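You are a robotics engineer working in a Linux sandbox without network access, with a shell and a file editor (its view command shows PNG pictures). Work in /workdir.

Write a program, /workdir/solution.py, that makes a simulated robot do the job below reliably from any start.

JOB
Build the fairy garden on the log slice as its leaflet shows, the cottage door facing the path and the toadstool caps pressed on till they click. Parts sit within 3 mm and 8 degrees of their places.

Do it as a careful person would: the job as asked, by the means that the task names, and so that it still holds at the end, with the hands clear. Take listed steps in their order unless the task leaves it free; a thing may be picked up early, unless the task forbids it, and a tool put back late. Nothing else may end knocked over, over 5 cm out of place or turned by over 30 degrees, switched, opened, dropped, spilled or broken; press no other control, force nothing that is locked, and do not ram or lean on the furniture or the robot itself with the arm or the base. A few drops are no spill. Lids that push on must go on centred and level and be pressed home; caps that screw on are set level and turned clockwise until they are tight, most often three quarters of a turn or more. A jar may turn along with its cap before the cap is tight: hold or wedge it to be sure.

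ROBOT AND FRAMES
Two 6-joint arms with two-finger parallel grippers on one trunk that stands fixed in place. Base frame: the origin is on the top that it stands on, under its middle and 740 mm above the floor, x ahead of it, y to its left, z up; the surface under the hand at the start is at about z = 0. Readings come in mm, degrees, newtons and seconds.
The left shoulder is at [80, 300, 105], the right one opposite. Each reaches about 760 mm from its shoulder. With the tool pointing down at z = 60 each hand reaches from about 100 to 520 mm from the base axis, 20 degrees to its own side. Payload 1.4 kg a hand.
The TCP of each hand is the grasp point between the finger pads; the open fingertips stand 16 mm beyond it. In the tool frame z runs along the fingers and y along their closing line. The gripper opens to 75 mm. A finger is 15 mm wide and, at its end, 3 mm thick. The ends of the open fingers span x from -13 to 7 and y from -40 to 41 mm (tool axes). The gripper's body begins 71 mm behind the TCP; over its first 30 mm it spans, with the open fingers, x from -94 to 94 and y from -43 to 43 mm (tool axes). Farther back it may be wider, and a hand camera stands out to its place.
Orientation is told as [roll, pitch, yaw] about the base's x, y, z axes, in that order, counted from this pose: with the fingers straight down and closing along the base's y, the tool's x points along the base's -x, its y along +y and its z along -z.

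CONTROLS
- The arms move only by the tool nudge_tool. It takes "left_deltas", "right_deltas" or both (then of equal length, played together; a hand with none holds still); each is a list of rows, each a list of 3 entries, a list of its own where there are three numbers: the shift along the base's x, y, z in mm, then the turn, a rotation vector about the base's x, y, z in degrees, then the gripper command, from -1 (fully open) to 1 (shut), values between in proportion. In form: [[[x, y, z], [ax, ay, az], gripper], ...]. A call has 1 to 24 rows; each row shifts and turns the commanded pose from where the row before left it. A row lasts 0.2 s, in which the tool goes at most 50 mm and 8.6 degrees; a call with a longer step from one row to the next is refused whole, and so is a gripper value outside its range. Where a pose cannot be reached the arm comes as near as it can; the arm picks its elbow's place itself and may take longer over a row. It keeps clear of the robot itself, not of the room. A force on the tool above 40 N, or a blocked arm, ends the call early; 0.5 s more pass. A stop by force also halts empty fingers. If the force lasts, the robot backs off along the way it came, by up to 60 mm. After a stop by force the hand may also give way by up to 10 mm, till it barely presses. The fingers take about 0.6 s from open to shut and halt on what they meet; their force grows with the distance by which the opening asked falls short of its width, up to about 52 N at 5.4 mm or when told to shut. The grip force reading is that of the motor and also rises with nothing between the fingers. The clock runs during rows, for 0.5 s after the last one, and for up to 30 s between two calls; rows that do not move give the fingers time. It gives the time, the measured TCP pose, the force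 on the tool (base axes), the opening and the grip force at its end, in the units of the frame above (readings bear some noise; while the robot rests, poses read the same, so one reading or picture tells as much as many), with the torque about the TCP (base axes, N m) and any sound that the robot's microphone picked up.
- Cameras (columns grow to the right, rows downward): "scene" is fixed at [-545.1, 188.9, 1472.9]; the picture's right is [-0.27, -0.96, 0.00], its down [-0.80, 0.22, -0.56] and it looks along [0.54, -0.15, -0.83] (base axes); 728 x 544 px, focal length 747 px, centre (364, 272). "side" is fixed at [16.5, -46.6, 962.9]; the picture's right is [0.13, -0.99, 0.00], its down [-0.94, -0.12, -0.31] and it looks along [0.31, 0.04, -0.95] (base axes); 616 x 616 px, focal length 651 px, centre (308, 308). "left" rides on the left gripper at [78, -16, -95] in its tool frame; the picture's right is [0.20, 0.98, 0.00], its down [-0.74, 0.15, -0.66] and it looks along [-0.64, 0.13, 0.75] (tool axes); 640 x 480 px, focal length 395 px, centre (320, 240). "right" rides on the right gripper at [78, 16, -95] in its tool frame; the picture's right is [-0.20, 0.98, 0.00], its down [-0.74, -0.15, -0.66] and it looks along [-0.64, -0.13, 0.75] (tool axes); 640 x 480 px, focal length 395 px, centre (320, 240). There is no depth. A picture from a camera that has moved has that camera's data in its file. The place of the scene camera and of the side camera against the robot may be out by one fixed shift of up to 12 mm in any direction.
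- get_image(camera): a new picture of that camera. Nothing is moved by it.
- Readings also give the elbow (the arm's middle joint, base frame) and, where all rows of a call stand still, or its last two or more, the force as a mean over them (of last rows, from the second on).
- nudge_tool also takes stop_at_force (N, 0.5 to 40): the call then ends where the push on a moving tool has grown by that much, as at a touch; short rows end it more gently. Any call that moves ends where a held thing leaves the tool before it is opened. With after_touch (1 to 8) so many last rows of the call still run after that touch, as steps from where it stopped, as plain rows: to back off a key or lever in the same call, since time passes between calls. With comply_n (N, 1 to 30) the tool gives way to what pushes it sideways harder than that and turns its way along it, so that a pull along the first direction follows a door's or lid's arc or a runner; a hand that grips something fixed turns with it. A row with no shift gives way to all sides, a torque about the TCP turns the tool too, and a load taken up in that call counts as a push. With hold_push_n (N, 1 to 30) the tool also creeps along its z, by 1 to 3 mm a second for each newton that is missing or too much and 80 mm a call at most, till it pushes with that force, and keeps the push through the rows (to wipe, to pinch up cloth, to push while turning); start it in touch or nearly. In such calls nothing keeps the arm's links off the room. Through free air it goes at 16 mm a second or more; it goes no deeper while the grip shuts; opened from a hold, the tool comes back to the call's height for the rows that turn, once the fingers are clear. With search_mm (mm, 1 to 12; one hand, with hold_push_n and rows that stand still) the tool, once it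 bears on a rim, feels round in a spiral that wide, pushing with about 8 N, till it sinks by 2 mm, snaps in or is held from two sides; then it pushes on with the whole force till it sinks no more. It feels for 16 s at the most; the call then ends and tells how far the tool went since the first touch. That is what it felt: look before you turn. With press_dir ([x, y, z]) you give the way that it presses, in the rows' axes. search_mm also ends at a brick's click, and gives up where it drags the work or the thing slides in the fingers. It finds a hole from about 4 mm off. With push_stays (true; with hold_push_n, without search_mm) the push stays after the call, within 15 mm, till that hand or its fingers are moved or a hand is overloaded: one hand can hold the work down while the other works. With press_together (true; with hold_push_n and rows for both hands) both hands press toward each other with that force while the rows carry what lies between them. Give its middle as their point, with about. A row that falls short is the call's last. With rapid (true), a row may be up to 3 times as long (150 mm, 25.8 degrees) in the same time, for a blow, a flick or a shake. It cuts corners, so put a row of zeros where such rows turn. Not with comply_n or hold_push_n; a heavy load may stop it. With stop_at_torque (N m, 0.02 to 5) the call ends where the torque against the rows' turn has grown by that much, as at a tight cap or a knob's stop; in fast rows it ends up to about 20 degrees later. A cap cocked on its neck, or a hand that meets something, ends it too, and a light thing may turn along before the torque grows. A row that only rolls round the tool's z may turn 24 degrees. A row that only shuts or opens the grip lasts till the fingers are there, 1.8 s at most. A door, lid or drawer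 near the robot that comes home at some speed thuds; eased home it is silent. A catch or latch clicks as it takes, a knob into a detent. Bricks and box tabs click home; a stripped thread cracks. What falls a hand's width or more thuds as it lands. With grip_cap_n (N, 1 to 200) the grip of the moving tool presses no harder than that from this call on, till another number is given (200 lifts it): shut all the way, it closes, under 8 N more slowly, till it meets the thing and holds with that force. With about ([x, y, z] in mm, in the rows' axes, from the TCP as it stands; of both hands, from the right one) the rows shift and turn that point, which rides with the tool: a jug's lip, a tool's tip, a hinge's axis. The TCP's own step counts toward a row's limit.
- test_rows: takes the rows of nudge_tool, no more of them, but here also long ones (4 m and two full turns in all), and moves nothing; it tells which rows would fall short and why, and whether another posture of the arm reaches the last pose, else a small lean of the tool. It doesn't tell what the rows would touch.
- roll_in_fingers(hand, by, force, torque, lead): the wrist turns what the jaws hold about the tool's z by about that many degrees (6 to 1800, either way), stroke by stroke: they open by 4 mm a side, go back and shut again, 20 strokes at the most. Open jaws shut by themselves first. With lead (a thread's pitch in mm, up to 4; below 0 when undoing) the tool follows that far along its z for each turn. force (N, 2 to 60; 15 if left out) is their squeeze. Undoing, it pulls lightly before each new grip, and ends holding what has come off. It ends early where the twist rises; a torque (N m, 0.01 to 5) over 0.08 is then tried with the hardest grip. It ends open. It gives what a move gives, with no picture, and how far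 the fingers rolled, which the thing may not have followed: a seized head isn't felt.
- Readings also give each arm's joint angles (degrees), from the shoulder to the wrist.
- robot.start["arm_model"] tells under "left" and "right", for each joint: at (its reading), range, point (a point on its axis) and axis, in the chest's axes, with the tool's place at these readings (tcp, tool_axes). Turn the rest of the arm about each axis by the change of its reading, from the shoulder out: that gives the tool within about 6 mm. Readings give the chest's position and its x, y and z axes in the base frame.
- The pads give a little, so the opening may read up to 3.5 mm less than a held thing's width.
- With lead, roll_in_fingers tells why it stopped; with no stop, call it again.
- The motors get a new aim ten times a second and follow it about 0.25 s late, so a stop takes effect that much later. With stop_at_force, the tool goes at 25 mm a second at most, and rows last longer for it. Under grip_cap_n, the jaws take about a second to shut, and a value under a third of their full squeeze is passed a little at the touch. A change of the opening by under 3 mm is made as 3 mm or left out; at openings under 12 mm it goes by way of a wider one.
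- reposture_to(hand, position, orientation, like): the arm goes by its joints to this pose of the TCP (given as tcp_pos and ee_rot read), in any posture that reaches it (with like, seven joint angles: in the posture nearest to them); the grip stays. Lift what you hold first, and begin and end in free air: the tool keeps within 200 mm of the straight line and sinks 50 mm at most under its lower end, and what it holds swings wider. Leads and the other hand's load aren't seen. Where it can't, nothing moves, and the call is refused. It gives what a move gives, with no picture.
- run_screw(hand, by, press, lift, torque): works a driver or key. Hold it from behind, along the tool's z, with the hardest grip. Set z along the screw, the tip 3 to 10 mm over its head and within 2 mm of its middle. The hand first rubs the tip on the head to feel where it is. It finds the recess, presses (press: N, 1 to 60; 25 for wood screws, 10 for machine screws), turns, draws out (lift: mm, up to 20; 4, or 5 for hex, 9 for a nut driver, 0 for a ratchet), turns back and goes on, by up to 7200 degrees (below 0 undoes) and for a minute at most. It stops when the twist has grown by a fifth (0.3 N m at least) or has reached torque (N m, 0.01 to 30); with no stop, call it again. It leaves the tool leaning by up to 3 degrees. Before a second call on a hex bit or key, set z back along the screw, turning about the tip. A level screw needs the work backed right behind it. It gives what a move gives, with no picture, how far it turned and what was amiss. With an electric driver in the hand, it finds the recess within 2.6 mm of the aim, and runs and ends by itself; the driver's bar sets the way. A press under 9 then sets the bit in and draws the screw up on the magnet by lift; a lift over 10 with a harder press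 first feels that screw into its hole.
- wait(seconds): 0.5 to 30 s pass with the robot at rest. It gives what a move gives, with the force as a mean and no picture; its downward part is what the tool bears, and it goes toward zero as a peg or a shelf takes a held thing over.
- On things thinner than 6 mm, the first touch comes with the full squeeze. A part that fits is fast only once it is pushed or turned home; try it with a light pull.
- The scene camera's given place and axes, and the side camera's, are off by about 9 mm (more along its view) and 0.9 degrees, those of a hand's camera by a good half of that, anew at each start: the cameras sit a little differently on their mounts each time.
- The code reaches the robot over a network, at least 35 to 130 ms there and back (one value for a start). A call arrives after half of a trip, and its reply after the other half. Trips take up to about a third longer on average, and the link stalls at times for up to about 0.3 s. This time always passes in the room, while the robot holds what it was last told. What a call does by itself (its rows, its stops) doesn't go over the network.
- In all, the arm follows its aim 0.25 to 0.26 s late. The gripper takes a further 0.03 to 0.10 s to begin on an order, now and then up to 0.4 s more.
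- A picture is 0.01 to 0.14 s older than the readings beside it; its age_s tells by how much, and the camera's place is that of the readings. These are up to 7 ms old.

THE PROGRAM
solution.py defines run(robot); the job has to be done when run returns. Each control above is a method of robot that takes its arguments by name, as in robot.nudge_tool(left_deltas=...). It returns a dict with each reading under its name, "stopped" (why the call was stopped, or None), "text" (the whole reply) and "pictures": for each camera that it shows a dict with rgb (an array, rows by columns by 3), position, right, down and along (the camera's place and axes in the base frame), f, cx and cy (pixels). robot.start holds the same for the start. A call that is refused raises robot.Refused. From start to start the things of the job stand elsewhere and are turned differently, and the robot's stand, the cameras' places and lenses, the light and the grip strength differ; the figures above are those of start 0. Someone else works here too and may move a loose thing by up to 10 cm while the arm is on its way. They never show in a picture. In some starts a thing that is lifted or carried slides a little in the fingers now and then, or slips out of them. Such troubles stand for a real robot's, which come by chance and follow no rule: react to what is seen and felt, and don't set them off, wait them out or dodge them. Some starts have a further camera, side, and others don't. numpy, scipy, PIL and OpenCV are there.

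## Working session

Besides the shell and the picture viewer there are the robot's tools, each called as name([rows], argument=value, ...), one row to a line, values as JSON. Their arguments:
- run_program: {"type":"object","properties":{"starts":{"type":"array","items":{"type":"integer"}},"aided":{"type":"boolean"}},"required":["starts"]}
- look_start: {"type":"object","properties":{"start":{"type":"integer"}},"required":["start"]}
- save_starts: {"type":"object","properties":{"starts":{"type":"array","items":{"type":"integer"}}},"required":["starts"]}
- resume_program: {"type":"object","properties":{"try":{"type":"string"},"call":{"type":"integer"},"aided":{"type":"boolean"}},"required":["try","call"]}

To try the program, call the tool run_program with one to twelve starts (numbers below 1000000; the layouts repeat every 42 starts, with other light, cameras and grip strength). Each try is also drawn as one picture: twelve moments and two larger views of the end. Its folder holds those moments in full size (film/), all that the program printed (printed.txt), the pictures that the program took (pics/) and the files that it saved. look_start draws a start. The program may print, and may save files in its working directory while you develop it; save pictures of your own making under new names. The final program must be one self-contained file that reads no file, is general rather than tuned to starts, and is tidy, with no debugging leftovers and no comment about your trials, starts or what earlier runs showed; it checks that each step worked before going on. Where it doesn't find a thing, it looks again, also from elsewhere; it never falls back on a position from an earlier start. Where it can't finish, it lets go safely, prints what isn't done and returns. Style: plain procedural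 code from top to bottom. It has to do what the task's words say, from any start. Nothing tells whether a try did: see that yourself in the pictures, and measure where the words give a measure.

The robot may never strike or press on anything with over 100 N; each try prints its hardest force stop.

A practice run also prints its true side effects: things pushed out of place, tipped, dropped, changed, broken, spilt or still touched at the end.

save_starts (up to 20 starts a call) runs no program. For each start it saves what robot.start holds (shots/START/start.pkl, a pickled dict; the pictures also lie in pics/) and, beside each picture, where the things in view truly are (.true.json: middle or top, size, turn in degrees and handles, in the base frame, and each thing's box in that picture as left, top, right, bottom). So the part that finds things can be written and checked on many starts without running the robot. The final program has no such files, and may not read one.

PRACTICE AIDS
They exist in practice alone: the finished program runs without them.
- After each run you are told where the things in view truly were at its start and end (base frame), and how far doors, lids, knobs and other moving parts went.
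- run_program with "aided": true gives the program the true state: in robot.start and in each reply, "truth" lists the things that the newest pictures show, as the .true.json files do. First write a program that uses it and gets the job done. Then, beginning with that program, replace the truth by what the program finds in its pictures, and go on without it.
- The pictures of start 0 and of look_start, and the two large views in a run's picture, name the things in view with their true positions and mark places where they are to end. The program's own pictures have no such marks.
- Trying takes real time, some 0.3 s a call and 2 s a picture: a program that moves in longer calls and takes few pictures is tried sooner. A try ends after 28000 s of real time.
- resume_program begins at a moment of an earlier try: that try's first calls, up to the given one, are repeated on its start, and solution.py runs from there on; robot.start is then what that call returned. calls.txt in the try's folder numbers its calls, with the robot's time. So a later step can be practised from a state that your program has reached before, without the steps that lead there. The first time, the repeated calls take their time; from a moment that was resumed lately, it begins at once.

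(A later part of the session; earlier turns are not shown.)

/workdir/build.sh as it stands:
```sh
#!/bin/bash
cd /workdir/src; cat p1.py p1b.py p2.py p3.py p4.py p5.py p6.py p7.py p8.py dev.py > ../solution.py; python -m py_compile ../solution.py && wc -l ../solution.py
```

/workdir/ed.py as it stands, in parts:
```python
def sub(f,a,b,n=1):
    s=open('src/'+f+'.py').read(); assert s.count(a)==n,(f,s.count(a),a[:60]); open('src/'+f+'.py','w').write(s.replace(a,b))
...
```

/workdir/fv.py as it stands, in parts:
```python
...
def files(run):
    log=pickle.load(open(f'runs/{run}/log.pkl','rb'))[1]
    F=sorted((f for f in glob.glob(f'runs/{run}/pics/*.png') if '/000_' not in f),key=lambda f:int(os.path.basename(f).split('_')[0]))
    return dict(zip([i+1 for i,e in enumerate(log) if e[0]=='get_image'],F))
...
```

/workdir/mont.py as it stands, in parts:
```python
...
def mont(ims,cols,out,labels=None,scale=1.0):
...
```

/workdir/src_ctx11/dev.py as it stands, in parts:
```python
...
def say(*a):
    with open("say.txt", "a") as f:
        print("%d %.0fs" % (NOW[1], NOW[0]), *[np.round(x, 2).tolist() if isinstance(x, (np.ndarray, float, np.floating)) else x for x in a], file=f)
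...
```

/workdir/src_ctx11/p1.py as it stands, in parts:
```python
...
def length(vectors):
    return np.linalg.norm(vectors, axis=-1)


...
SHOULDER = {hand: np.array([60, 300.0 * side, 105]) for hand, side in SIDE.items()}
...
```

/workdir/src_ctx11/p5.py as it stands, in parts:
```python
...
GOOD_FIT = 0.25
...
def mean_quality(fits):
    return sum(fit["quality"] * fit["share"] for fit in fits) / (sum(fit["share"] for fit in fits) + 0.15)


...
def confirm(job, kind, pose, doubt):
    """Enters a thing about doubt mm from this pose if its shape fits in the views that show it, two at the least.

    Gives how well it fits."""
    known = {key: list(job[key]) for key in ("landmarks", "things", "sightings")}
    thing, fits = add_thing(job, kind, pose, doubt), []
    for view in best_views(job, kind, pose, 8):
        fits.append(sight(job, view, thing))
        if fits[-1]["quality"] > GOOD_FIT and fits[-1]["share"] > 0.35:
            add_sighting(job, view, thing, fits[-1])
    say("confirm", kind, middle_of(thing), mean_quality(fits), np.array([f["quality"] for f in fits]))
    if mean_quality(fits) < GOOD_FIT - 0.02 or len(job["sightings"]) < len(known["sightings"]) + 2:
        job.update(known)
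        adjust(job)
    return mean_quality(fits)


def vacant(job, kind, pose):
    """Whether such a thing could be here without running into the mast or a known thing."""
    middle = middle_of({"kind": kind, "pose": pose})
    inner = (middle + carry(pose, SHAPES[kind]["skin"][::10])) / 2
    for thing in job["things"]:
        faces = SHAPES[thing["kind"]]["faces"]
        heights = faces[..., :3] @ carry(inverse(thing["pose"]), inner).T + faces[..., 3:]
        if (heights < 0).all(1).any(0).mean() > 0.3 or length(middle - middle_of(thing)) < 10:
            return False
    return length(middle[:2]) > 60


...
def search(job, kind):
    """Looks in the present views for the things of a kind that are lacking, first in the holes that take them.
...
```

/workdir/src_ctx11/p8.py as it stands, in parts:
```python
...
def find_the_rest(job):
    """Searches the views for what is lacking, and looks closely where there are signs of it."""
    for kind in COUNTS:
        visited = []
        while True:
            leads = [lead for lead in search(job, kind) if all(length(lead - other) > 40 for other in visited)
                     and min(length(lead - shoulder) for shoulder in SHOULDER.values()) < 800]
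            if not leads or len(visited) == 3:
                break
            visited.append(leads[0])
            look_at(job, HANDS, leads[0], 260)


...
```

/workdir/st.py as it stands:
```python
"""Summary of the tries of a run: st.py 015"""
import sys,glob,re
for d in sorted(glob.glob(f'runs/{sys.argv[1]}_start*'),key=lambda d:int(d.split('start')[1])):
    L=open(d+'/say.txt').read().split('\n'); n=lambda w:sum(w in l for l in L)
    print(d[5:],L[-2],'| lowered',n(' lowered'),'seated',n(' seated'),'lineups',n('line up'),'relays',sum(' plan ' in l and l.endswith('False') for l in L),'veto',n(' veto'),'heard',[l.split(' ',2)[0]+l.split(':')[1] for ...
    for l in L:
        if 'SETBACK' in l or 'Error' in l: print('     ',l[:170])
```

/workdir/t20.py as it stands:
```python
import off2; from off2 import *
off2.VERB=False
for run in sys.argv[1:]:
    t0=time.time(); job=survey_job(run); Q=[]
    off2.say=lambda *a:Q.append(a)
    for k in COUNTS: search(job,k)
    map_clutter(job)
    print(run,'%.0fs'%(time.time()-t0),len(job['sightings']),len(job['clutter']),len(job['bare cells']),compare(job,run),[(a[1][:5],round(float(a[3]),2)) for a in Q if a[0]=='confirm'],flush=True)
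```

```bash
cd /workdir; cat > t32.py <<'E'
import glob,re,sys,numpy as np,collections
for d in sorted(glob.glob('runs/02[1-9]_start*')+glob.glob('runs/03*_start*')):
    run=d[5:]; after=False; out=[]
    for l in open(d+'/say.txt'):
        if ' found ' in l: after=True
        m=re.match(r'\d+ \d+s confirm (.*?) \[(.*?)\] (\S+) \[(.*?)\]',l)
        if m and after and float(m[3])>.17:
            qs=eval('['+m[4]+']'); out.append('%s %s %.2f/%d'%(m[1],np.round(eval(m[2])).astype(int).tolist(),float(m[3]),sum(x>.25 for x in qs)))
    if out: print(run,'; '.join(out[:14]))
E
python t32.py; grep -n "confirm cap" runs/027_start840016/say.txt; grep -n " found" runs/027_start840016/say.txt | cut -c1-900
```

```text
021_start14 cottage [228, -207, 30] 0.62/3
021_start35 cottage [247, -145, 30] 0.66/8; cap [22, 412, 10] 0.52/2; cap [78, 451, 10] 0.46/1; cap [80, 447, 10] 0.56/2
021_start38 roof [232, -286, 19] 0.43/3
021_start40 cottage [173, -392, 30] 0.65/8
021_start47 cottage [451, -338, 30] 0.67/7
022_start420012 cottage [2, -164, 30] 0.63/3
022_start420035 cottage [247, -146, 30] 0.65/8; cap [658, 208, 10] 0.27/1; cap [654, 47, 10] 0.22/1; cap [658, 208, 10] 0.27/1; cap [654, 47, 10] 0.22/1; cap [658, 208, 10] 0.27/1; cap [654, 47, 10] 0.23/1; cap [29, 411, 10] 0.23/1; cap [24, 412, 10] 0.47/1; cap [24, 412, 10] 0.49/1; cap [24, 412, 10] 0.49/1; cap [24, 412, 10] 0.47/1; cap [23, 411, 10] 0.50/2
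026_start420012 cottage [4, -164, 30] 0.63/3; stem [325, 86, 24] 0.52/3
026_start840000 cap [100, -77, 10] 0.53/3
026_start840002 stem [811, 14, 8] 0.18/0; cap [428, -334, 76] 0.43/7; stem [421, -333, 50] 0.40/5; stem [546, -330, 8] 0.20/0; stem [88, -874, 8] 0.50/3; stem [546, -335, 8] 0.19/1; stem [360, 580, 8] 0.18/1; stem [546, -334, 8] 0.18/0; stem [360, 580, 8] 0.18/1; stem [-76, -784, 8] 0.51/1; stem [345, 587, 8] 0.20/1; stem [-82, -645, 24] 0.22/1; stem [546, -347, 8] 0.18/0; stem [-78, -263, 8] 0.18/0
026_start840005 cottage [453, -337, 30] 0.67/8
026_start840006 cap [348, 313, 10] 0.49/1; cap [609, 243, 10] 0.18/0; cap [349, 311, 10] 0.57/2
026_start840007 cottage [196, -284, 30] 0.66/5; stem [385, 165, 24] 0.60/3
026_start840013 cottage [386, -582, 22] 0.49/3
027_start840003 slice [305, -342, 26] 0.66/3; stem [341, -185, 24] 0.59/3
027_start840010 cottage [625, -255, 30] 0.46/6
027_start840011 cottage [182, -320, 30] 0.66/8
027_start840016 cap [402, 402, 10] 0.57/2
027_start840017 cap [677, 161, 10] 0.50/3; cap [720, 393, 10] 0.63/3; cap [675, 367, 10] 0.61/3
027_start840019 stem [154, 146, 8] 0.69/3
028_start840025 cap [117, 92, 10] 0.53/3
028_start840027 stem [305, -50, 46] 0.65/1; stem [304, -49, 46] 0.74/2
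028_start840029 lantern [569, 726, 8] 0.18/0; lantern [477, -252, 8] 0.21/1; lantern [555, 638, 8] 0.19/1; lantern [566, 728, 8] 0.20/0; lantern [555, 638, 8] 0.19/1; lantern [566, 728, 8] 0.19/0; lantern [585, 712, 8] 0.20/1; lantern [556, 631, 8] 0.18/0; lantern [566, 725, 8] 0.18/0; lantern [555, 716, 8] 0.18/0; lantern [233, 255, 8] 0.19/0; lantern [558, 637, 8] 0.19/0; lantern [571, 706, 8] 0.22/1; lantern [558, 632, 8] 0.19/0
028_start840030 cottage [208, 300, 30] 0.68/8
41:80 123s confirm cap [160.4, 281.68, 9.5] 0.55 [0.56, 0.62, 0.6]
43:80 123s confirm cap [412.76, 176.51, 9.5] 0.54 [0.63, 0.55, 0.52, 0.62, 0.49, 0.55, 0.53, 0.5]
45:80 123s confirm cap [411.55, 646.65, 9.5] 0.23 [0.36, 0.28, 0.32, 0.22, 0.17, 0.07]
381:547 689s confirm cap [401.68, 401.53, 9.5] 0.57 [0.68, 0.57]
52:80 123s found [('slice', [320.0, -47.0, 26.0]), ('fence holder', [369.0, -274.0, 10.0]), ('peg holder', [257.0, 260.0, 10.0]), ('cottage', [81.0, 85.0, 30.0]), ('roof', [192.0, -292.0, 19.0]), ('fence', [326.0, -264.0, 32.0]), ('fence', [369.0, -274.0, 32.0]), ('arch', [412.0, -284.0, 49.0]), ('stem', [194.0, 114.0, 24.0]), ('stem', [93.0, 163.0, 24.0]), ('stem', [399.0, 285.0, 24.0]), ('cap', [161.0, 282.0, 10.0]), ('cap', [413.0, 177.0, 10.0]), ('cap', [407.0, 657.0, 9.0]), ('lantern', [260.0, 344.0, 49.0]), ('pot', [310.0, 125.0, 17.0])] []
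```

```bash
cd /workdir; cat ed.py; python - <<'E'
from ed import *
sub('p5','''    Gives how well it fits."""
    known =''','''    Gives how well it fits. Less is asked of the arch, whose roses aren't in its shape."""
    known =''')
sub('p5','''    if mean_quality(fits) < GOOD_FIT - 0.02 or len(job["sightings"]) < len(known["sightings"]) + 2:''','''    if mean_quality(fits) < (0.23 if kind == "arch" else 0.32) or len(job["sightings"]) < len(known["sightings"]) + 2:''')
sub('p5','''    """Whether such a thing could be here without running into the mast or a known thing."""''','''    """Whether such a thing could be here: within reach, and without running into the mast or a known thing."""''')
sub('p5','''    return length(middle[:2]) > 60
''','''    return length(middle[:2]) > 60 and min(length(middle - shoulder) for shoulder in SHOULDER.values()) < 800
''')
sub('p8','''            leads = [lead for lead in search(job, kind) if all(length(lead - other) > 40 for other in visited)
                     and min(length(lead - shoulder) for shoulder in SHOULDER.values()) < 800]
''','''            leads = [lead for lead in search(job, kind) if all(length(lead - other) > 40 for other in visited)]
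''')
E
./build.sh; (python t20.py 028_start840029 027_start840016 028_start840034 027_start840010 > a.log 2>&1 &  python t20.py 022_start420035 027_start700040 028_start840030 027_start840017 > b.log 2>&1; wait); sleep 5; cat a.log b.log | cut -c1-700
```

```text
def sub(f,a,b,n=1):
    s=open('src/'+f+'.py').read(); assert s.count(a)==n,(f,s.count(a),a[:60]); open('src/'+f+'.py','w').write(s.replace(a,b))
def func(f,name,new):
    import re
    s=open('src/'+f+'.py').read(); m=re.search(r'^def '+name+r'\(.*?\n(?=\n\n\S|\Z)',s,re.S|re.M); assert m,name
    open('src/'+f+'.py','w').write(s[:m.start()]+new.lstrip('\n')+s[m.end():])
1957 ../solution.py
028_start840029 26s 106 17613 7476 ['gauge 5.9 -0.30 err 0.5/1.3', 'FALSE peg holder [238. 111.  10.]'] [('slice', 0.63), ('fence', 0.48), ('peg h', 0.51), ('cotta', 0.6), ('roof', 0.49), ('fence', 0.56), ('fence', 0.49), ('arch', 0.43), ('stem', 0.58), ('stem', 0.55), ('stem', 0.57), ('cap', 0.55), ('cap', 0.48), ('cap', 0.53), ('lante', 0.59), ('pot', 0.61)]
027_start840016 26s 105 18875 7259 ['gauge 10.7 1.30 err 0.9/1.3'] [('slice', 0.72), ('fence', 0.54), ('peg h', 0.81), ('cotta', 0.75), ('roof', 0.63), ('fence', 0.62), ('fence', 0.6), ('arch', 0.39), ('stem', 0.56), ('stem', 0.56), ('stem', 0.56), ('cap', 0.55), ('cap', 0.54), ('cap', 0.23), ('cap', 0.49), ('lante', 0.7), ('pot', 0.64)]
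028_start840034 26s 109 20012 6989 ['gauge 2.8 0.23 err 0.5/1.5'] [('slice', 0.7), ('fence', 0.53), ('peg h', 0.66), ('cotta', 0.65), ('roof', 0.48), ('fence', 0.4), ('fence', 0.38), ('arch', 0.28), ('stem', 0.42), ('stem', 0.13), ('stem', 0.43), ('stem', 0.41), ('cap', 0.48), ('cap', 0.46), ('cap', 0.43), ('lante', 0.58), ('pot', 0.45)]
027_start840010 27s 117 18866 7421 ['gauge 6.6 -0.02 err 0.6/1.7', 'OFF cottage d0.6 tilt 0/0 dyaw -179 z 30'] [('slice', 0.68), ('fence', 0.51), ('peg h', 0.61), ('cotta', 0.49), ('roof', 0.55), ('fence', 0.53), ('fence', 0.37), ('arch', 0.32), ('stem', 0.52), ('stem', 0.52), ('stem', 0.52), ('cap', 0.51), ('cap', 0.53), ('cap', 0.51), ('lante', 0.61), ('pot', 0.5)]
022_start420035 24s 96 19434 6261 ['gauge 7.8 1.58 err 0.8/1.8', 'FALSE peg holder [199. 333.  10.]', 'MISS toadstool cap [15.0, 417.0, 10.0]', 'OFF cottage d0.6 tilt 0/0 dyaw 179 z 30'] [('slice', 0.7), ('fence', 0.47), ('peg h', 0.7), ('cotta', 0.6), ('roof', 0.53), ('fence', 0.54), ('fence', 0.46), ('arch', 0.4), ('stem', 0.39), ('stem', 0.45), ('stem', 0.47), ('cap', 0.39), ('cap', 0.48), ('cap', 0.48), ('cap', 0.21), ('lante', 0.58), ('pot', 0.64)]
Traceback (most recent call last):
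  File "/workdir/t20.py", line 7, in <module>
    map_clutter(job)
    ~~~~~~~~~~~^^^^^
  File "src/p5.py", line 441, in map_clutter
    limits = np.minimum(270 + np.maximum(from_feet - 330, 0), leaflet_heights(job, cells, standing))
                                                              ~~~~~~~~~~~~~~~^^^^^^^^^^^^^^^^^^^^^^
  File "src/p5.py", line 422, in leaflet_heights
    offsets = (cells - middle_of(things_of(job, "slice")[0]))[..., :2]
                                 ~~~~~~~~~~~~~~~~~~~~~~~^^^
IndexError: list index out of range
```

```bash
cd /workdir; python st.py 028; grep -n -B14 -A8 "SETBACK" runs/028_start840027/say.txt | cut -c1-230 | head -150
```

```text
028_start840022 761 802s cpu 74.9 | lowered 16 seated 12 lineups 60 relays 0 veto 0 heard []
028_start840023 758 878s cpu 67.6 | lowered 14 seated 11 lineups 57 relays 0 veto 0 heard []
028_start840024 751 822s cpu 69.63 | lowered 13 seated 10 lineups 57 relays 0 veto 0 heard []
028_start840025 748 852s cpu 77.8 | lowered 13 seated 10 lineups 52 relays 0 veto 0 heard []
      470 544s SETBACK the cap isn't where it was
028_start840027 915 1133s cpu 108.44 | lowered 14 seated 10 lineups 58 relays 1 veto 2 heard []
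      283 369s SETBACK the stem isn't where it was
      358 477s SETBACK the stem isn't where it was
      388 524s SETBACK the stem isn't where it was
      605 781s SETBACK the right arm would meet the robot itself
      616 794s SETBACK the right arm would meet the robot itself
028_start840028 773 887s cpu 73.28 | lowered 14 seated 11 lineups 59 relays 0 veto 0 heard []
028_start840029 1280 1982s cpu 149.72 | lowered 9 seated 6 lineups 30 relays 0 veto 0 heard []
      613 803s SETBACK a lantern wasn't found
      757 1066s SETBACK a lantern wasn't found
      894 1305s SETBACK a lantern wasn't found
      1018 1505s SETBACK a lantern wasn't found
      1144 1737s SETBACK a lantern wasn't found
      1275 1969s SETBACK a lantern wasn't found
028_start840030 903 1055s cpu 75.08 | lowered 14 seated 10 lineups 62 relays 1 veto 0 heard []
      167 252s SETBACK the fingers didn't shut on the roof as they should
      194 306s SETBACK the roof isn't where it was
      218 343s SETBACK the roof isn't where it was
028_start840031 686 728s cpu 68.49 | lowered 13 seated 10 lineups 45 relays 0 veto 0 heard []
028_start840032 695 764s cpu 65.51 | lowered 13 seated 10 lineups 49 relays 0 veto 0 heard []
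028_start840033 771 862s cpu 82.82 | lowered 13 seated 10 lineups 60 relays 0 veto 0 heard []
028_start840034 779 820s cpu 78.91 | lowered 16 seated 10 lineups 65 relays 0 veto 0 heard []
202-265 346s lowered [-0.34, 0.82, 4.08] [1.0, 0.0, 0.5]
203-266 347s press 6.0 [-0.3, 0.2, 5.0]
204-267 348s pressed [-0.88, 0.41, 0.86] [-0.7, -0.6, -1.4]
205-269 349s follow [0.6, 0.65, 0.65, 0.64, 0.66]
206-269 349s load stem 0.6 157 [0.0, -0.0, -0.0, 0.0, -0.0, 0.0] 14.7
207-269 349s observe slice 0.19 0.36 0.24 57 [0.2, 0.01, -0.07, 0.62, 0.81, 1.11]
208-269 349s stand-ins [('cottage', 90, np.float64(0.47), [-0.5, 0.2, -0.1]), ('roof', 316, np.float64(0.37), [0.0, 1.0, 0.1]), ('pot', 35, np.float64(0.76), [0.0, 0.6, 0.0])]
209-269 349s seated stem [-1.01, 0.04, 0.84] 0.84
210-274 354s observe stem 0.62 0.69 0.97 171 [-0.1, 0.02, -0.07, -1.68, 0.15, 1.39]
211-274 354s ====== stem (-84, 6, 27, 0)
212-274 354s plan [352.23, 93.67, 23.5] left 0.48 16 15.0 [0.0, 0.0, 0.0] True
213-277 357s travel right [[36.0, 15.0, 78.0, 79.0, 79.0, -3.0], [-20.0, -35.0, 95.0, 80.0, 90.0, 0.0]]
214-280 363s travel left [[35.0, 15.0, 98.0, 53.0, 93.0, 20.0]]
215-283 369s observe stem -0.0 0.11 1.0 197 [-0.02, 0.02, 0.5, -1.48, -0.65, -0.67]
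216:283 369s SETBACK the stem isn't where it was
217-286 371s travel left [[53.0, 11.0, 85.0, 82.0, 106.0, -106.0]]
218-291 380s travel left [[16.0, 8.0, 87.0, 81.0, 69.0, 96.0]]
219-297 394s travel left [[-20.0, -35.0, 95.0, 80.0, 90.0, 0.0]]
220-299 399s travel right [[38.0, 18.0, 72.0, 72.0, 68.0, 110.0]]
221-302 405s stock stem 0.55 [(0.59, 0.97), (0.58, 0.99)]
222-302 405s stock lantern 0.63 [(0.65, 0.99), (0.71, 0.99)]
223-302 405s stock slice 0.38 [(0.53, 0.38)]
224-302 405s stock stem 0.49 [(0.54, 1.0), (0.51, 1.0)]
--
268-340 455s observe slice 0.38 0.49 0.34 321 [0.24, 0.02, -0.1, 1.09, -0.72, 0.92]
269-340 455s line up [0.1, -0.52, -1.0] 0.63
270-342 456s lowered [-0.78, 0.04, 1.05] [-1.6, 0.3, 0.2]
271-343 458s press 6.0 [-0.8, 0.0, 5.6]
272-344 459s pressed [-0.64, 0.02, -0.26] [0.7, 1.6, 1.4]
273-346 460s follow [0.69, 0.7, 0.68, 0.64, 0.68]
274-346 460s load stem 0.69 110 [-0.0, 0.0, 0.0, -0.0, -0.0, -0.0] 15.0
275-346 460s observe slice 0.45 0.54 0.37 344 [0.25, 0.17, 0.24, -0.26, 0.6, 1.94]
276-346 460s seated stem [0.84, -1.11, -1.44] -1.42
277-351 465s observe stem 0.64 0.67 0.64 130 [-0.05, 0.01, 0.46, -0.41, -0.31, 1.59]
278-351 465s ====== stem (76, 52, 27, 0)
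279-351 465s plan [303.7, -49.21, 46.0] right 7.18 15 -34.7 [0.0, 0.0, 0.0] True
280-354 469s travel right [[61.0, 9.0, 96.0, 71.0, 112.0, 20.0], [69.0, 29.0, 88.0, 74.0, 125.0, -47.0]]
281-358 477s observe stem 0.21 0.31 0.83 125 [0.08, 0.05, -0.68, -8.28, -5.76, -1.86]
282:358 477s SETBACK the stem isn't where it was
283-361 480s travel right [[73.0, 3.0, 92.0, 81.0, 118.0, -53.0]]
284-365 483s travel right [[-20.0, -35.0, 95.0, 80.0, 90.0, 0.0]]
285-368 491s travel left [[40.0, 6.0, 97.0, 59.0, 71.0, 110.0]]
286-372 497s travel left [[-20.0, -35.0, 95.0, 80.0, 90.0, 0.0]]
287-374 502s travel right [[13.0, 1.0, 107.0, 69.0, 54.0, 83.0]]
288-377 508s stock stem 0.58 [(0.61, 1.0), (0.65, 1.0), (0.58, 0.97)]
289-377 508s stock stem 0.55 [(0.61, 0.84), (0.56, 0.87), (0.59, 0.72)]
290-377 508s stock stem 0.3 [(0.32, 1.0), (0.3, 1.0), (0.31, 1.0)]
291-377 508s stock slice 0.61 [(0.59, 0.57), (0.61, 0.5), (0.85, 0.44)]
292-377 508s stock peg holder 0.63 [(0.79, 0.61)]
293-377 508s stock cap 0.51 [(0.58, 1.0)]
294-377 508s stock cap 0.5 [(0.57, 0.89), (0.52, 0.46)]
295-377 508s ====== stem (76, 52, 27, 0)
296-377 508s plan [303.7, -49.21, 46.0] right 8.32 16 50.77 [22.0, 0.0, 0.0] True
297-380 513s travel right [[41.0, -1.0, 95.0, 80.0, 100.0, 104.0], [64.0, 21.0, 92.0, 78.0, 138.0, 103.0]]
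298-384 521s observe stem 0.5 0.63 1.0 218 [0.24, 0.1, -4.0, -9.73, -1.75, 0.93]
299-388 524s observe stem 0.22 0.34 1.0 177 [0.77, 0.46, -2.04, -8.51, -4.12, 1.7]
300:388 524s SETBACK the stem isn't where it was
301-391 526s travel right [[70.0, -0.0, 91.0, 82.0, 114.0, -105.0]]
302-396 538s travel right [[-20.0, -35.0, 95.0, 80.0, 90.0, 0.0]]
303-399 548s travel left [[38.0, -1.0, 83.0, 76.0, 66.0, 112.0]]
304-403 554s travel left [[-20.0, -35.0, 95.0, 80.0, 90.0, 0.0]]
305-405 559s travel right [[26.0, -1.0, 96.0, 76.0, 70.0, 100.0]]
306-408 564s stock stem 0.55 [(0.58, 1.0), (0.54, 1.0), (0.64, 0.65)]
307-408 564s stock stem 0.5 [(0.58, 0.87), (0.49, 0.88), (0.52, 0.84)]
308-408 564s stock lantern 0.66 [(0.76, 0.97)]
--
445-579 745s press 6.0 [0.8, -0.5, 5.9]
446-580 746s pressed [-1.17, -0.99, 3.26] [1.1, -2.4, 0.3]
447-581 747s press 6.0 [-1.4, 1.9, 4.3]
448-582 749s press 12.0 [-0.7, 0.7, 10.7]
449-583 750s heard : snap
450-583 750s press 18.0 [0.5, -0.6, 17.9]
451-589 757s observe cap 0.51 0.74 1.0 138 [0.0, -0.21, -0.24, -0.34, -0.99, -1.1]
452-589 757s ====== cap (76, 52, 66, 0)
453-589 757s plan [155.78, 257.54, 9.5] right 3.45 32 39.0 [0.0, 0.0, 0.0] True
454-591 759s travel left [[-20.0, -35.0, 95.0, 80.0, 90.0, 0.0]]
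455-595 766s travel right [[-14.0, -31.0, 83.0, 79.0, 87.0, 0.0], [75.0, 42.0, 65.0, 37.0, 69.0, -24.0]]
456-600 778s observe cap 0.7 0.84 1.0 141 [-0.02, -0.0, -1.62, -1.65, -0.42, -0.5]
457-604 781s observe cap 0.69 0.92 1.0 137 [0.28, 0.07, -1.14, -1.14, 0.96, -1.26]
458-605 781s veto right [[75.83, 42.33, 71.82, 29.42, 70.14, -22.86], [76.1, 42.91, 74.15, 26.04, 71.4, -20.84]] right hand would fall short: row 1 (row 1: the arm would meet the other arm; short by 7.0 mm and 1.0 degrees; no clea
459:605 781s SETBACK the right arm would meet the robot itself
460-607 784s ====== cap (76, 52, 66, 0)
461-607 784s plan [154.55, 257.44, 9.5] right 4.94 32 27.0 [0.0, 0.0, 0.0] True
462-610 788s travel right [[74.0, 38.0, 66.0, 49.0, 74.0, -24.0], [80.0, 55.0, 38.0, 60.0, 91.0, 7.0]]
463-615 794s observe cap 0.67 0.84 1.0 134 [-0.21, -0.05, 0.2, -0.04, -0.01, -0.11]
464-616 794s veto right [[79.98, 54.46, 38.22, 59.47, 91.21, 6.26], [80.18, 54.04, 46.53, 52.08, 91.2, 6.37]] right hand would fall short: row 2 (row 2: the arm would meet the other arm; short by 9.0 mm and 0.0 degrees; no clear p
465:616 794s SETBACK the right arm would meet the robot itself
466-618 796s ====== cap (76, 52, 66, 0)
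467-618 796s plan [154.49, 257.46, 9.5] left 1.47 32 6.0 [0.0, 0.0, 0.0] False
468-621 799s travel right [[77.0, 42.0, 46.0, 74.0, 86.0, 3.0], [-20.0, -35.0, 95.0, 80.0, 90.0, 0.0]]
469-626 810s travel left [[12.0, -34.0, 135.0, 74.0, 94.0, 33.0], [16.0, -35.0, 143.0, 68.0, 92.0, 32.0]]
470-630 815s observe cap 0.64 0.78 1.0 133 [0.08, -0.06, -0.07, 0.45, 0.01, 2.03]
471-634 818s observe cap 0.48 0.63 1.0 149 [-0.03, 0.05, -0.6, 0.95, 0.66, -0.17]
472-637 822s gripped cap 32 31.1 [-0.26, 0.12, 0.2, 0.31, -0.25, 0.07]
473-641 825s follow [0.62, 0.82, 0.81, 0.8, 0.8]
```

```bash
cd /workdir; sed -n 224,262p runs/028_start840027/say.txt | cut -c1-230; sed -n 305,345p runs/028_start840027/say.txt | cut -c1-200; cat fv.py; cat runs/028_start840027/printed.txt
```

```text
302 405s stock stem 0.49 [(0.54, 1.0), (0.51, 1.0)]
302 405s stock stem -0.0 [(-0.0, 1.0), (-0.0, 1.0), (-0.0, 1.0)]
302 405s stock peg holder 0.82 [(0.9, 0.79), (0.89, 0.69), (0.83, 0.65)]
302 405s stock cap 0.54 [(0.58, 1.0), (0.57, 1.0)]
302 405s stock cap 0.54 [(0.55, 1.0), (0.68, 0.52)]
302 405s stock cap 0.51 [(0.5, 1.0), (0.6, 0.79), (0.58, 0.42)]
302 405s stem [(0.82, 373.0, -73.0), (0.3, 315.0, -57.0), (0.0, 368.0, -216.0)]
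302 405s stem [(0.82, 318.0, -71.0), (0.66, 300.0, -151.0), (0.45, 662.0, -132.0), (0.45, 292.0, -130.0), (0.42, 511.0, 102.0), (0.35, 675.0, -111.0)]
302 405s choose [0.64, 0.33, 0.17, 0.13] [[30.0, -114.0, -108.0], [91.0, 24.0, 23.0], [78.0, 60.0, 57.0], [63.0, -83.0, -78.0]]
302 405s confirm stem [305.15, -50.1, 46.0] 0.65 [0.82]
302 405s choose [0.02, 0.01, 0.0, 0.09, 0.07] [[16.0, 123.0, 116.0], [92.0, -12.0, -12.0], [71.0, 71.0, 68.0], [88.0, 36.0, 34.0], [43.0, -104.0, -99.0]]
302 405s confirm stem [277.98, -132.67, 46.0] -0.0 [-0.0]
302 405s choose [0.06, 0.07, 0.11, 0.08] [[78.0, -60.0, -57.0], [63.0, 83.0, 78.0], [91.0, -24.0, -23.0], [16.0, 123.0, 116.0]]
302 405s confirm stem [640.88, -137.52, 8.0] 0.09 [0.12]
302 405s choose [0.05, 0.03, 0.0, 0.07, 0.01] [[78.0, 60.0, 57.0], [63.0, -83.0, -78.0], [84.0, -48.0, -46.0], [0.0, 0.0, 0.0], [92.0, -12.0, -12.0]]
302 405s confirm stem [305.71, -129.8, 61.5] 0.01 [0.02]
302 405s choose [0.15, 0.08, 0.09, 0.09, 0.08] [[0.0, 0.0, 0.0], [16.0, 123.0, 116.0], [63.0, 83.0, 78.0], [78.0, -60.0, -57.0], [92.0, -12.0, -12.0]]
302 405s confirm stem [510.5, 102.08, 23.5] 0.1 [0.1, 0.11]
303 405s travel right [[74.0, 11.0, 97.0, 76.0, 120.0, -94.0]]
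308 421s stem [(0.82, 373.0, -73.0), (0.4, 311.0, -60.0), (0.0, 368.0, -216.0)]
308 421s confirm stem [310.55, -60.23, 50.5] 0.12 [0.15, 0.11]
308 421s stem [(0.77, 315.0, -70.0), (0.59, 289.0, -149.0), (0.49, 509.0, -71.0), (0.48, 616.0, -145.0), (0.42, 510.0, 103.0), (0.32, 676.0, -112.0)]
308 421s choose [0.73, 0.34, 0.15, 0.06] [[30.0, -114.0, -108.0], [91.0, 24.0, 23.0], [0.0, 0.0, 0.0], [92.0, -12.0, -12.0]]
308 421s confirm stem [303.71, -49.32, 46.0] 0.74 [0.82, 0.8]
308 421s ====== stem (-84, 6, 27, 0)
308 421s plan [198.17, 200.34, 23.5] right 0.79 16 21.0 [0.0, 0.0, 0.0] True
311 425s travel right [[76.0, 29.0, 52.0, 83.0, 105.0, -13.0], [74.0, 50.0, 43.0, 66.0, 93.0, 14.0]]
315 433s observe stem 0.62 0.74 1.0 201 [0.14, -0.25, 3.07, -0.07, -0.97, -0.4]
319 436s observe stem 0.69 0.76 1.0 211 [-0.14, -0.17, 0.72, 0.22, 0.02, -0.45]
322 439s gripped stem 16 15.0 [0.25, 0.21, -0.21, 0.61, -0.18, 0.62]
326 442s follow [0.57, 0.74, 0.73, 0.72, 0.74]
326 442s load stem 0.74 189 [-0.04, 0.67, 0.01, -0.05, 0.17, 0.36] 15.0
326 442s ====== stem (-84, 6, 27, 0)
328 442s travel right [[64.0, 27.0, 62.0, 65.0, 95.0, 36.0], [45.0, 9.0, 99.0, 56.0, 103.0, 42.0]]
332 449s follow [0.73, 0.74, 0.76, 0.74, 0.75]
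332 449s load stem 0.73 189 [-0.0, 0.0, 0.0, 0.0, 0.0, 0.0] 15.0
332 449s observe slice 0.38 0.49 0.36 347 [0.27, -0.01, -0.17, 1.15, -0.71, 0.9]
332 449s line up [-0.7, 0.42, 26.79] 8.08
336 452s follow [0.67, 0.67, 0.69, 0.68, 0.68]
405 559s travel right [[26.0, -1.0, 96.0, 76.0, 70.0, 100.0]]
408 564s stock stem 0.55 [(0.58, 1.0), (0.54, 1.0), (0.64, 0.65)]
408 564s stock stem 0.5 [(0.58, 0.87), (0.49, 0.88), (0.52, 0.84)]
408 564s stock lantern 0.66 [(0.76, 0.97)]
408 564s stock stem 0.32 [(0.31, 1.0), (0.36, 1.0), (0.35, 1.0)]
408 564s stock slice 0.57 [(0.59, 0.68), (0.6, 0.48), (0.68, 0.42)]
408 564s stock peg holder 0.75 [(0.82, 0.95), (0.86, 0.39)]
408 564s stock cap 0.46 [(0.52, 1.0)]
408 564s stock cap 0.47 [(0.55, 1.0)]
408 564s stock cap 0.54 [(0.58, 1.0), (0.57, 1.0)]
408 564s ====== stem (76, 52, 27, 0)
408 564s plan [303.39, -49.35, 46.0] right 9.21 16 -44.77 [-22.0, 0.0, 0.0] True
411 571s travel right [[72.0, 26.0, 92.0, 79.0, 131.0, -69.0], [72.0, 27.0, 95.0, 73.0, 131.0, -69.0]]
417 585s observe stem 0.34 0.42 0.86 124 [0.07, -0.0, -2.16, -9.91, -2.03, 1.31]
421 588s observe stem 0.63 0.7 0.98 178 [0.26, -0.02, -4.71, -10.23, -1.27, 1.83]
424 591s gripped stem 16 14.0 [0.08, -0.21, -0.22, 0.69, -0.31, -0.63]
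429 596s follow [0.45, 0.55, 0.62, 0.63, 0.58]
429 596s load stem 0.63 178 [-0.36, 4.91, 0.38, 0.1, 0.26, -1.07] 14.0
429 596s ====== stem (76, 52, 27, 0)
431 596s travel right [[29.0, -49.0, 103.0, 82.0, 98.0, -47.0], [6.0, -25.0, 141.0, 14.0, 69.0, -16.0]]
436 608s follow [0.66, 0.69, 0.74, 0.73, 0.67]
436 608s load stem 0.74 179 [-0.14, 2.41, 0.22, -0.87, -0.06, 0.62] 14.0
436 608s observe slice 0.53 0.77 0.27 40 [-0.21, 0.17, 0.14, 1.03, 0.87, 1.13]
436 608s line up [-2.59, -2.94, 26.23] 8.83
440 611s follow [0.76, 0.77, 0.79, 0.78, 0.78]
440 611s load stem 0.76 177 [0.0, -0.0, 0.0, -0.0, -0.0, -0.0] 14.0
440 611s observe slice 0.36 0.59 0.37 147 [0.44, -0.1, -0.09, -0.72, -0.15, 2.49]
440 611s line up [1.32, 1.16, -0.04] 1.77
444 614s follow [0.75, 0.77, 0.77, 0.76, 0.77]
444 614s load stem 0.75 167 [0.0, 0.0, 0.0, 0.0, -0.0, -0.0] 14.0
444 614s observe slice 0.33 0.53 0.37 173 [-0.02, 0.08, 0.13, -0.04, -0.38, 2.44]
444 614s line up [-1.14, 0.33, -2.4] 1.39
448 616s follow [0.76, 0.76, 0.76, 0.76, 0.76]
448 616s load stem 0.76 182 [0.0, 0.0, -0.0, 0.0, -0.0, 0.0] 14.0
448 616s observe slice 0.29 0.5 0.36 176 [-0.12, 0.02, 0.54, 0.08, -0.71, 2.08]
448 616s line up [-1.65, 0.01, -0.76] 1.69
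452 618s follow [0.73, 0.75, 0.75, 0.75, 0.74]
452 618s load stem 0.73 183 [0.0, 0.0, -0.0, 0.0, -0.0, 0.0] 14.0
452 618s observe slice 0.37 0.59 0.37 145 [0.44, -0.15, -0.06, -0.68, -0.58, 1.95]
452 618s line up [1.85, 0.17, 0.26] 1.88
456 621s follow [0.77, 0.77, 0.75, 0.76, 0.75]
"""Recorded fits: fv.py run i,j,k [crop]"""
from off2 import *
import zlib,functools
@functools.lru_cache(64)
def files(run):
    log=pickle.load(open(f'runs/{run}/log.pkl','rb'))[1]
    F=sorted((f for f in glob.glob(f'runs/{run}/pics/*.png') if '/000_' not in f),key=lambda f:int(os.path.basename(f).split('_')[0]))
    return dict(zip([i+1 for i,e in enumerate(log) if e[0]=='get_image'],F))
@functools.lru_cache(8)
def rawview(run,call,focal):
    v=view_of(np.ascontiguousarray(cv2.imread(files(run)[call])[...,::-1]),focal)
    v['bins']=colour_bins(v['smooth'],grey_of(run,'left' if 'left' in files(run)[call] else 'right')); return v
@functools.lru_cache(200)
def grey_of(run,h):
    fs=[f for f in files(run).values() if h in f][:11]
    v=view_of(np.uint8(np.mean([cv2.imread(f)[...,::-1] for f in fs],0)),395.1)
    m=mask_of(v,[(solid(finger_pieces(75,42)),inverse(CAMERA_MOUNT[h]))])
    return np.median(colour_features(v['smooth'])[cv2.erode(m,np.ones((25,25)))>0],0)
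def fits_of(run): return [{**f,'run':run} for f in pickle.load(open(f'runs/{run}/fits.pkl','rb'))]
def viewof(f):
    v=rawview(f['run'],f['call'],f['focal']); m=np.unpackbits(np.frombuffer(zlib.decompress(f['mask']),np.uint8)).reshape(480,640)
    return {**v,'bins':np.where(m,HIDDEN,v['bins']).astype(np.uint16),'camera':f['camera']}
def others(f): return [(SHAPES[k] if k in SHAPES else solid(finger_pieces(k,62)),p) for k,p in f['others']]
def again(f): return measure(viewof(f),f['kind'],f['pose'],others(f),f['pivot'],f['cov'])
def overlay(fs,crop=None,zoom=1):
    v=viewof(fs[-1]); im=v['smooth'].copy(); im[v['bins']==HIDDEN]=im[v['bins']==HIDDEN]*0.85
    P=[visible_edges(viewof(f),SHAPES[f['kind']],f['fit']['pose'],others(f))[1] for f in fs]; x0=y0=0
    if crop:
        c=project(v,carry(fs[0]['fit']['pose'],[SHAPES[fs[0]['kind']]['middle']]))[0]
        x0,y0=int(np.clip(c[0]-crop/2,0,640-crop)),int(np.clip(c[1]-crop/2,0,480-crop)); im=im[y0:y0+crop,x0:x0+crop]
    im=cv2.resize(im,None,fx=zoom,fy=zoom,interpolation=cv2.INTER_CUBIC)
    for p,col in zip(P,[(0,255,255),(255,0,255),(255,255,0),(0,255,0)]*9):
        for u in ((p-(x0,y0)+.5)*zoom).astype(int):
            if 0<=u[0]<im.shape[1] and 0<=u[1]<im.shape[0]: im[u[1]:u[1]+1+(zoom>1),u[0]:u[0]+1+(zoom>1)]=col
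    return im
def group(F,i):
    best={}
    for f in F:
        if f['call']==i:
            key=(f['kind'],'sight' in f['caller'] and tuple((f['pose'][:3,3]/20).round()))
            if key not in best or f['fit'].get('quality',1)>best[key]['fit'].get('quality',1): best[key]=f
    return list(best.values())
if __name__=='__main__':
    F=fits_of(sys.argv[1]); idx=[int(x) for x in sys.argv[2].split(',')]; crop=int(sys.argv[3]) if len(sys.argv)>3 else None
    mont([overlay(group(F,i),crop,max(1,480//crop) if crop else 1) for i in idx],min(len(idx),2 if len(idx)==4 else 3),'v/a.png',idx,1 if crop or len(idx)<5 else .8)
Setback: the stem isn't where it was
Setback: the stem isn't where it was
Setback: the stem isn't where it was
Setback: the right arm would meet the robot itself
Setback: the right arm would meet the robot itself
The garden is built.
```

```bash
cd /workdir; python fv.py 028_start840027 308,358,377,384,388,421 160
```

```text
(no output)
```

View /workdir/v/a.png

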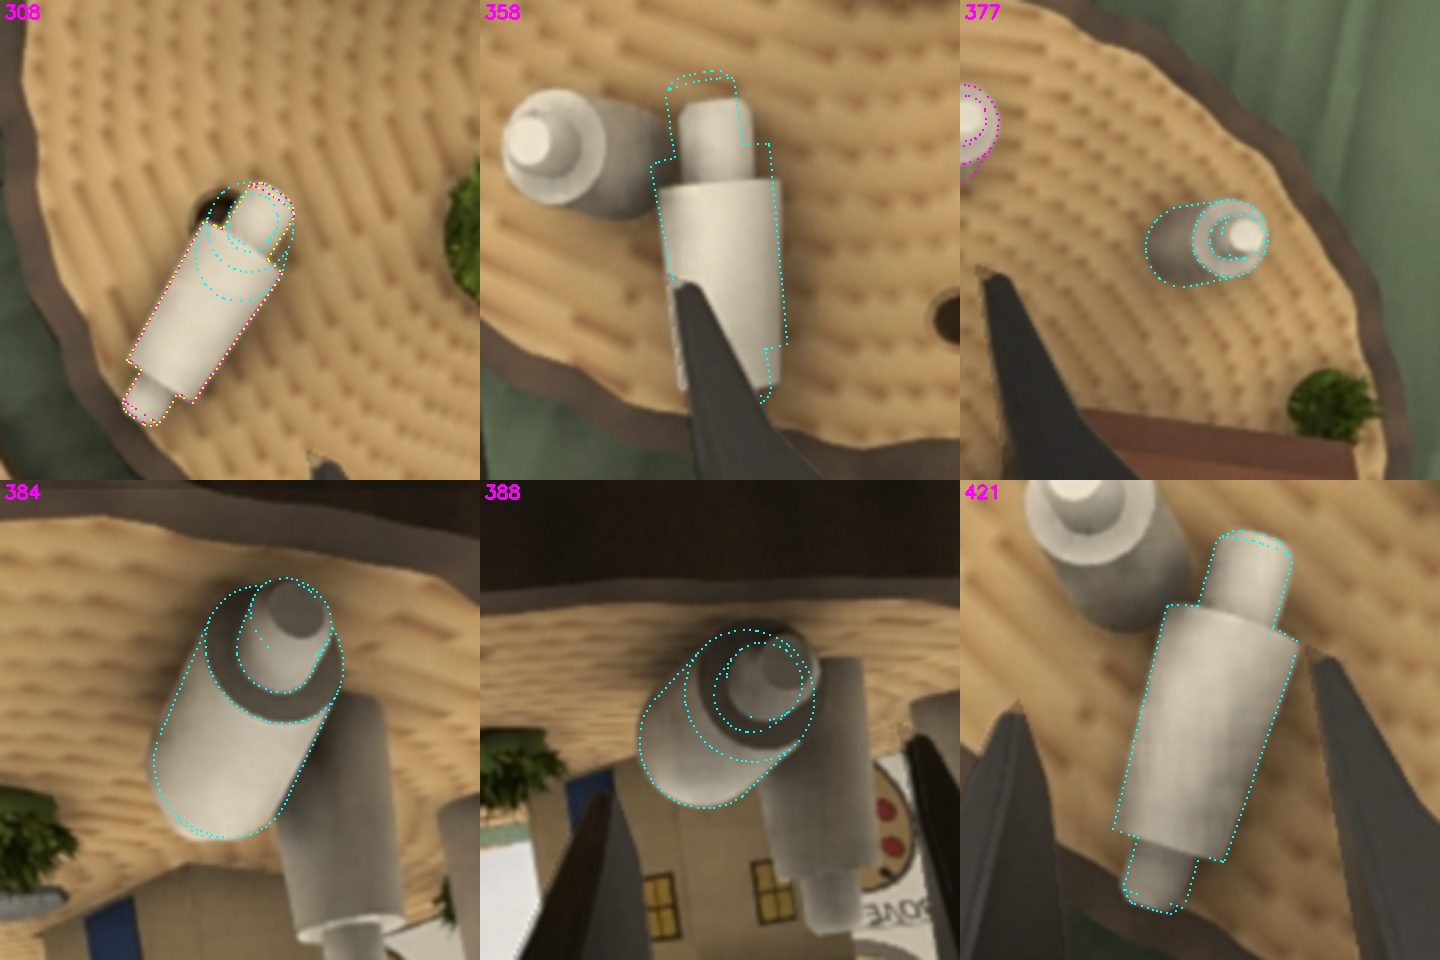

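```bash
cd /workdir; grep -n " found\| plan\|======\|heard\|stem \[" runs/028_start840027/say.txt | cut -c1-800 | head -24; ls runs/028_start840027 runs/028_start840027/film; cat runs/028_start840027/calls.txt | sed -n 235,290p | cut -c1-120
```

```text
1:4 10s ====== cottage (0, 52, 28, 0)
29:77 120s stem [(0.0, 367.0, -216.0), (-0.0, 316.0, -58.0), (-0.0, 370.0, -73.0)]
30:77 120s stem [(0.69, 197.0, 201.0), (0.67, 350.0, 93.0), (0.61, 147.0, -68.0), (0.58, 0.0, -51.0), (0.53, -81.0, 423.0), (0.4, -76.0, 547.0), (0.4, -76.0, -501.0), (0.37, -65.0, 141.0)]
32:77 120s confirm stem [197.09, 200.6, 23.5] 0.45 [0.4, 0.46, 0.52, 0.46, 0.48, 0.47]
34:77 120s confirm stem [350.19, 93.87, 23.5] 0.46 [0.53, 0.56, 0.41, 0.47, 0.46, 0.39, 0.48]
36:77 120s confirm stem [148.12, -68.17, 23.5] 0.47 [0.4, 0.55, 0.4, 0.55, 0.53]
51:77 120s found [('slice', [313.0, -142.0, 26.0]), ('fence holder', [302.0, -373.0, 10.0]), ('peg holder', [269.0, 104.0, 10.0]), ('cottage', [408.0, -501.0, 30.0]), ('roof', [143.0, -434.0, 19.0]), ('fence', [266.0, -349.0, 32.0]), ('fence', [303.0, -373.0, 32.0]), ('arch', [340.0, -397.0, 50.0]), ('stem', [198.0, 201.0, 24.0]), ('stem', [351.0, 93.0, 24.0]), ('stem', [149.0, -69.0, 24.0]), ('cap', [144.0, 107.0, 10.0]), ('cap', [156.0, 258.0, 10.0]), ('cap', [361.0, 183.0, 10.0]), ('lantern', [256.0, 187.0, 49.0]), ('pot', [318.0, 82.0, 8.0])] []
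52:77 120s ====== cottage (0, 52, 28, 0)
54:77 120s ====== cottage (0, 52, 28, 0)
55:77 120s plan [407.79, -500.76, 30.05] right 0.43 50 12.0 [0.0, 0.0, 0.0] True
62:93 163s ====== cottage (0, 52, 28, 0)
80:114 185s ====== roof (0, 52, 80, 0)
82:114 185s ====== roof (0, 52, 80, 0)
83:114 185s plan [144.19, -435.0, 19.2] right 1.48 54.6 -12.0 [0.0, 0.0, 0.0] True
90:132 203s ====== roof (0, 52, 80, 0)
120:161 230s ====== pot (0, 52, 108, 0)
121:161 230s plan [318.32, 81.57, 7.8] left 9.89 16.5 -21.21 [-22.0, 0.0, 0.0] True
129:181 263s ====== pot (0, 52, 108, 0)
163:220 297s ====== stem (-70, 60, 27, 0)
164:220 297s plan [149.1, -67.82, 23.5] right 0.66 16 9.0 [0.0, 0.0, 0.0] True
172:239 325s ====== stem (-70, 60, 27, 0)
209:269 349s seated stem [-1.01, 0.04, 0.84] 0.84
211:274 354s ====== stem (-84, 6, 27, 0)
212:274 354s plan [352.23, 93.67, 23.5] left 0.48 16 15.0 [0.0, 0.0, 0.0] True
runs/028_start840027:
calls.txt
film
film.png
fits.pkl
job.pkl
log.pkl
pics
printed.txt
say.txt
solution.py

runs/028_start840027/film:
00_0s.png
01_38s.png
02_75s.png
03_114s.png
04_195s.png
05_269s.png
06_375s.png
07_523s.png
08_717s.png
09_838s.png
10_982s.png
11_1133s.png
235 321.9 s nudge_tool
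236 322.0 s test_rows
237 324.0 s nudge_tool
238 325.1 s wait
239 325.3 s get_image
240 325.6 s test_rows
241 328.8 s nudge_tool
242 330.0 s wait
243 330.1 s get_image
244 330.3 s test_rows
245 332.1 s nudge_tool
246 333.2 s wait
247 333.4 s get_image
248 333.7 s test_rows
249 334.7 s nudge_tool
250 335.8 s wait
251 335.9 s get_image
252 336.3 s test_rows
253 337.3 s nudge_tool
254 338.4 s wait
255 338.5 s get_image
256 338.9 s test_rows
257 339.9 s nudge_tool
258 341.0 s wait
259 341.1 s get_image
260 341.5 s test_rows
261 342.6 s nudge_tool
262 343.7 s wait
263 343.8 s get_image
264 344.2 s test_rows
265 345.6 s nudge_tool
266 347.1 s nudge_tool
267 348.1 s nudge_tool
268 349.2 s wait
269 349.3 s get_image
270 351.2 s nudge_tool
271 351.3 s test_rows
272 353.3 s nudge_tool
273 354.4 s wait
274 354.5 s get_image
275 357.3 s nudge_tool
276 357.7 s test_rows
277 357.8 s test_rows
278 359.4 s nudge_tool
279 363.2 s nudge_tool
280 363.4 s test_rows
281 367.6 s nudge_tool
282 368.7 s wait
283 368.8 s get_image
284 369.0 s test_rows
285 371.2 s nudge_tool
286 371.6 s test_rows
287 375.4 s nudge_tool
288 379.2 s nudge_tool
289 380.3 s wait
290 380.5 s get_image
```

```bash
cd /workdir; python fv.py 028_start840027 274,283,289,302; ls runs/028_start840027/pics | sed -n 50,75p | tr '\n' ' '
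```

```text
089_right.png 094_right.json 094_right.png 101_right.json 101_right.png 106_right.json 106_right.png 113_right.json 113_right.png 120_right.json 120_right.png 124_right.json 124_right.png 131_right.json 131_right.png 137_right.json 137_right.png 144_right.json 144_right.png 149_right.json 149_right.png 156_right.json 156_right.png 163_right.json 163_right.png 167_right.json Traceback (most recent call last):
  File "/workdir/fv.py", line 45, in <module>
    mont([overlay(group(F,i),crop,max(1,480//crop) if crop else 1) for i in idx],min(len(idx),2 if len(idx)==4 else 3),'v/a.png',idx,1 if crop or len(idx)<5 else .8)
          ~~~~~~~^^^^^^^^^^^^^^^^^^^^^^^^^^^^^^^^^^^^^^^^^^^^^^^^^
  File "/workdir/fv.py", line 26, in overlay
    v=viewof(fs[-1]); im=v['smooth'].copy(); im[v['bins']==HIDDEN]=im[v['bins']==HIDDEN]*0.85
             ~~^^^^
IndexError: list index out of range
```

```bash
cd /workdir; python - <<'E'
import cv2,numpy as np
d='runs/028_start840027/film/'
ims=[cv2.imread(d+f) for f in ('05_269s.png','06_375s.png')]
print([i.shape for i in ims]); cv2.imwrite('v/b.png',np.hstack(ims))
E
```

```text
[(400, 640, 3), (400, 640, 3)]
```

View /workdir/v/b.png

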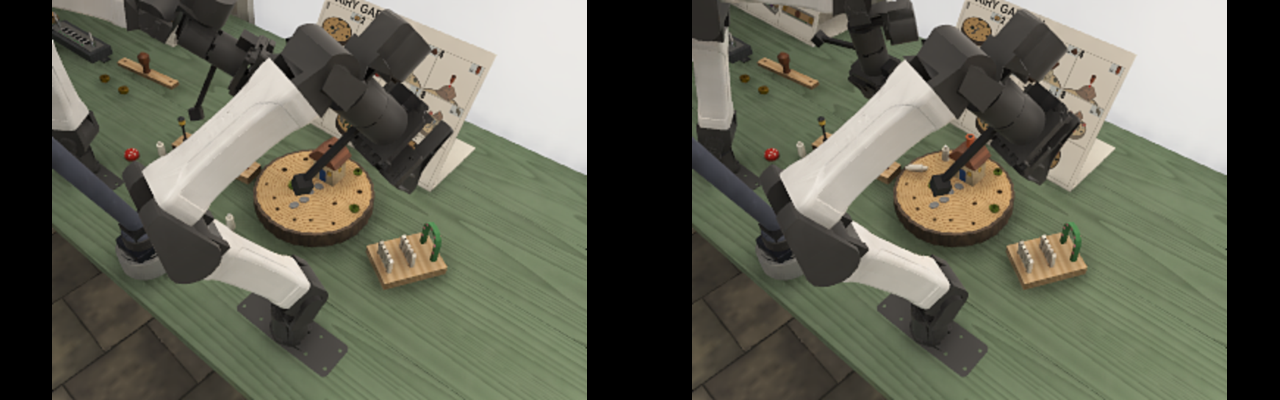

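```bash
cd /workdir; cat mont.py; cat > pv.py <<'E'
"""Plain pictures: pv.py run i,j,k [scale]"""
from fv import *
F=files(sys.argv[1]); 
if len(sys.argv)<3: print({k:v.split('_')[-1][:1] for k,v in F.items()}); sys.exit()
idx=[int(x) for x in sys.argv[2].split(',')]
mont([np.ascontiguousarray(cv2.imread(F[i])[...,::-1]) for i in idx],min(len(idx),3 if len(idx)!=4 else 2),'v/a.png',idx,float(sys.argv[3]) if len(sys.argv)>3 else .7)
E
python pv.py 028_start840027 | cut -c300-900
```

```text
import sys,pickle,numpy as np,cv2
def mont(ims,cols,out,labels=None,scale=1.0):
    h=max(i.shape[0] for i in ims);w=max(i.shape[1] for i in ims)
    rows=(len(ims)+cols-1)//cols
    M=np.zeros((rows*h,cols*w,3),np.uint8)
    for k,i in enumerate(ims):
        i=np.ascontiguousarray(i).copy()
        if i.ndim==2: i=np.dstack([i]*3)
        if labels: cv2.putText(i,str(labels[k]),(4,18),0,0.6,(255,0,255),2)
        M[k//cols*h:k//cols*h+i.shape[0],k%cols*w:k%cols*w+i.shape[1]]=i
    if scale!=1: M=cv2.resize(M,None,fx=scale,fy=scale,interpolation=cv2.INTER_AREA if scale<1 else cv2.INTER_CUBIC)
    cv2.imwrite(out,M[...,::-1])
if __name__=='__main__':
    cam=sys.argv[1]; ss=[int(x) for x in sys.argv[2].split(',')]
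    mont([pickle.load(open(f'shots/{s}/start.pkl','rb'))['pictures'][cam]['rgb'] for s in ss],3,'v/m_%s.png'%cam,ss)
'r', 142: 'r', 146: 'r', 150: 'r', 156: 'r', 161: 'r', 170: 'l', 174: 'l', 181: 'l', 187: 'l', 191: 'l', 195: 'l', 199: 'l', 203: 'l', 207: 'l', 215: 'l', 220: 'l', 228: 'r', 232: 'r', 239: 'r', 243: 'r', 247: 'r', 251: 'r', 255: 'r', 259: 'r', 263: 'r', 269: 'r', 274: 'r', 283: 'l', 290: 'l', 296: 'l', 302: 'r', 308: 'r', 315: 'r', 319: 'r', 326: 'r', 332: 'r', 336: 'r', 340: 'r', 346: 'r', 351: 'r', 358: 'r', 364: 'r', 371: 'l', 377: 'r', 384: 'r', 388: 'r', 395: 'r', 402: 'l', 408: 'r', 417: 'r', 421: 'r', 429: 'r', 436: 'r', 440: 'r', 444: 'r', 448: 'r', 452: 'r', 456: 'r', 462: 'r', 467: '
```

```bash
cd /workdir; python pv.py 028_start840027 174,181,220,243,274,283,290,296,302 0.7
```

```text
(no output)
```

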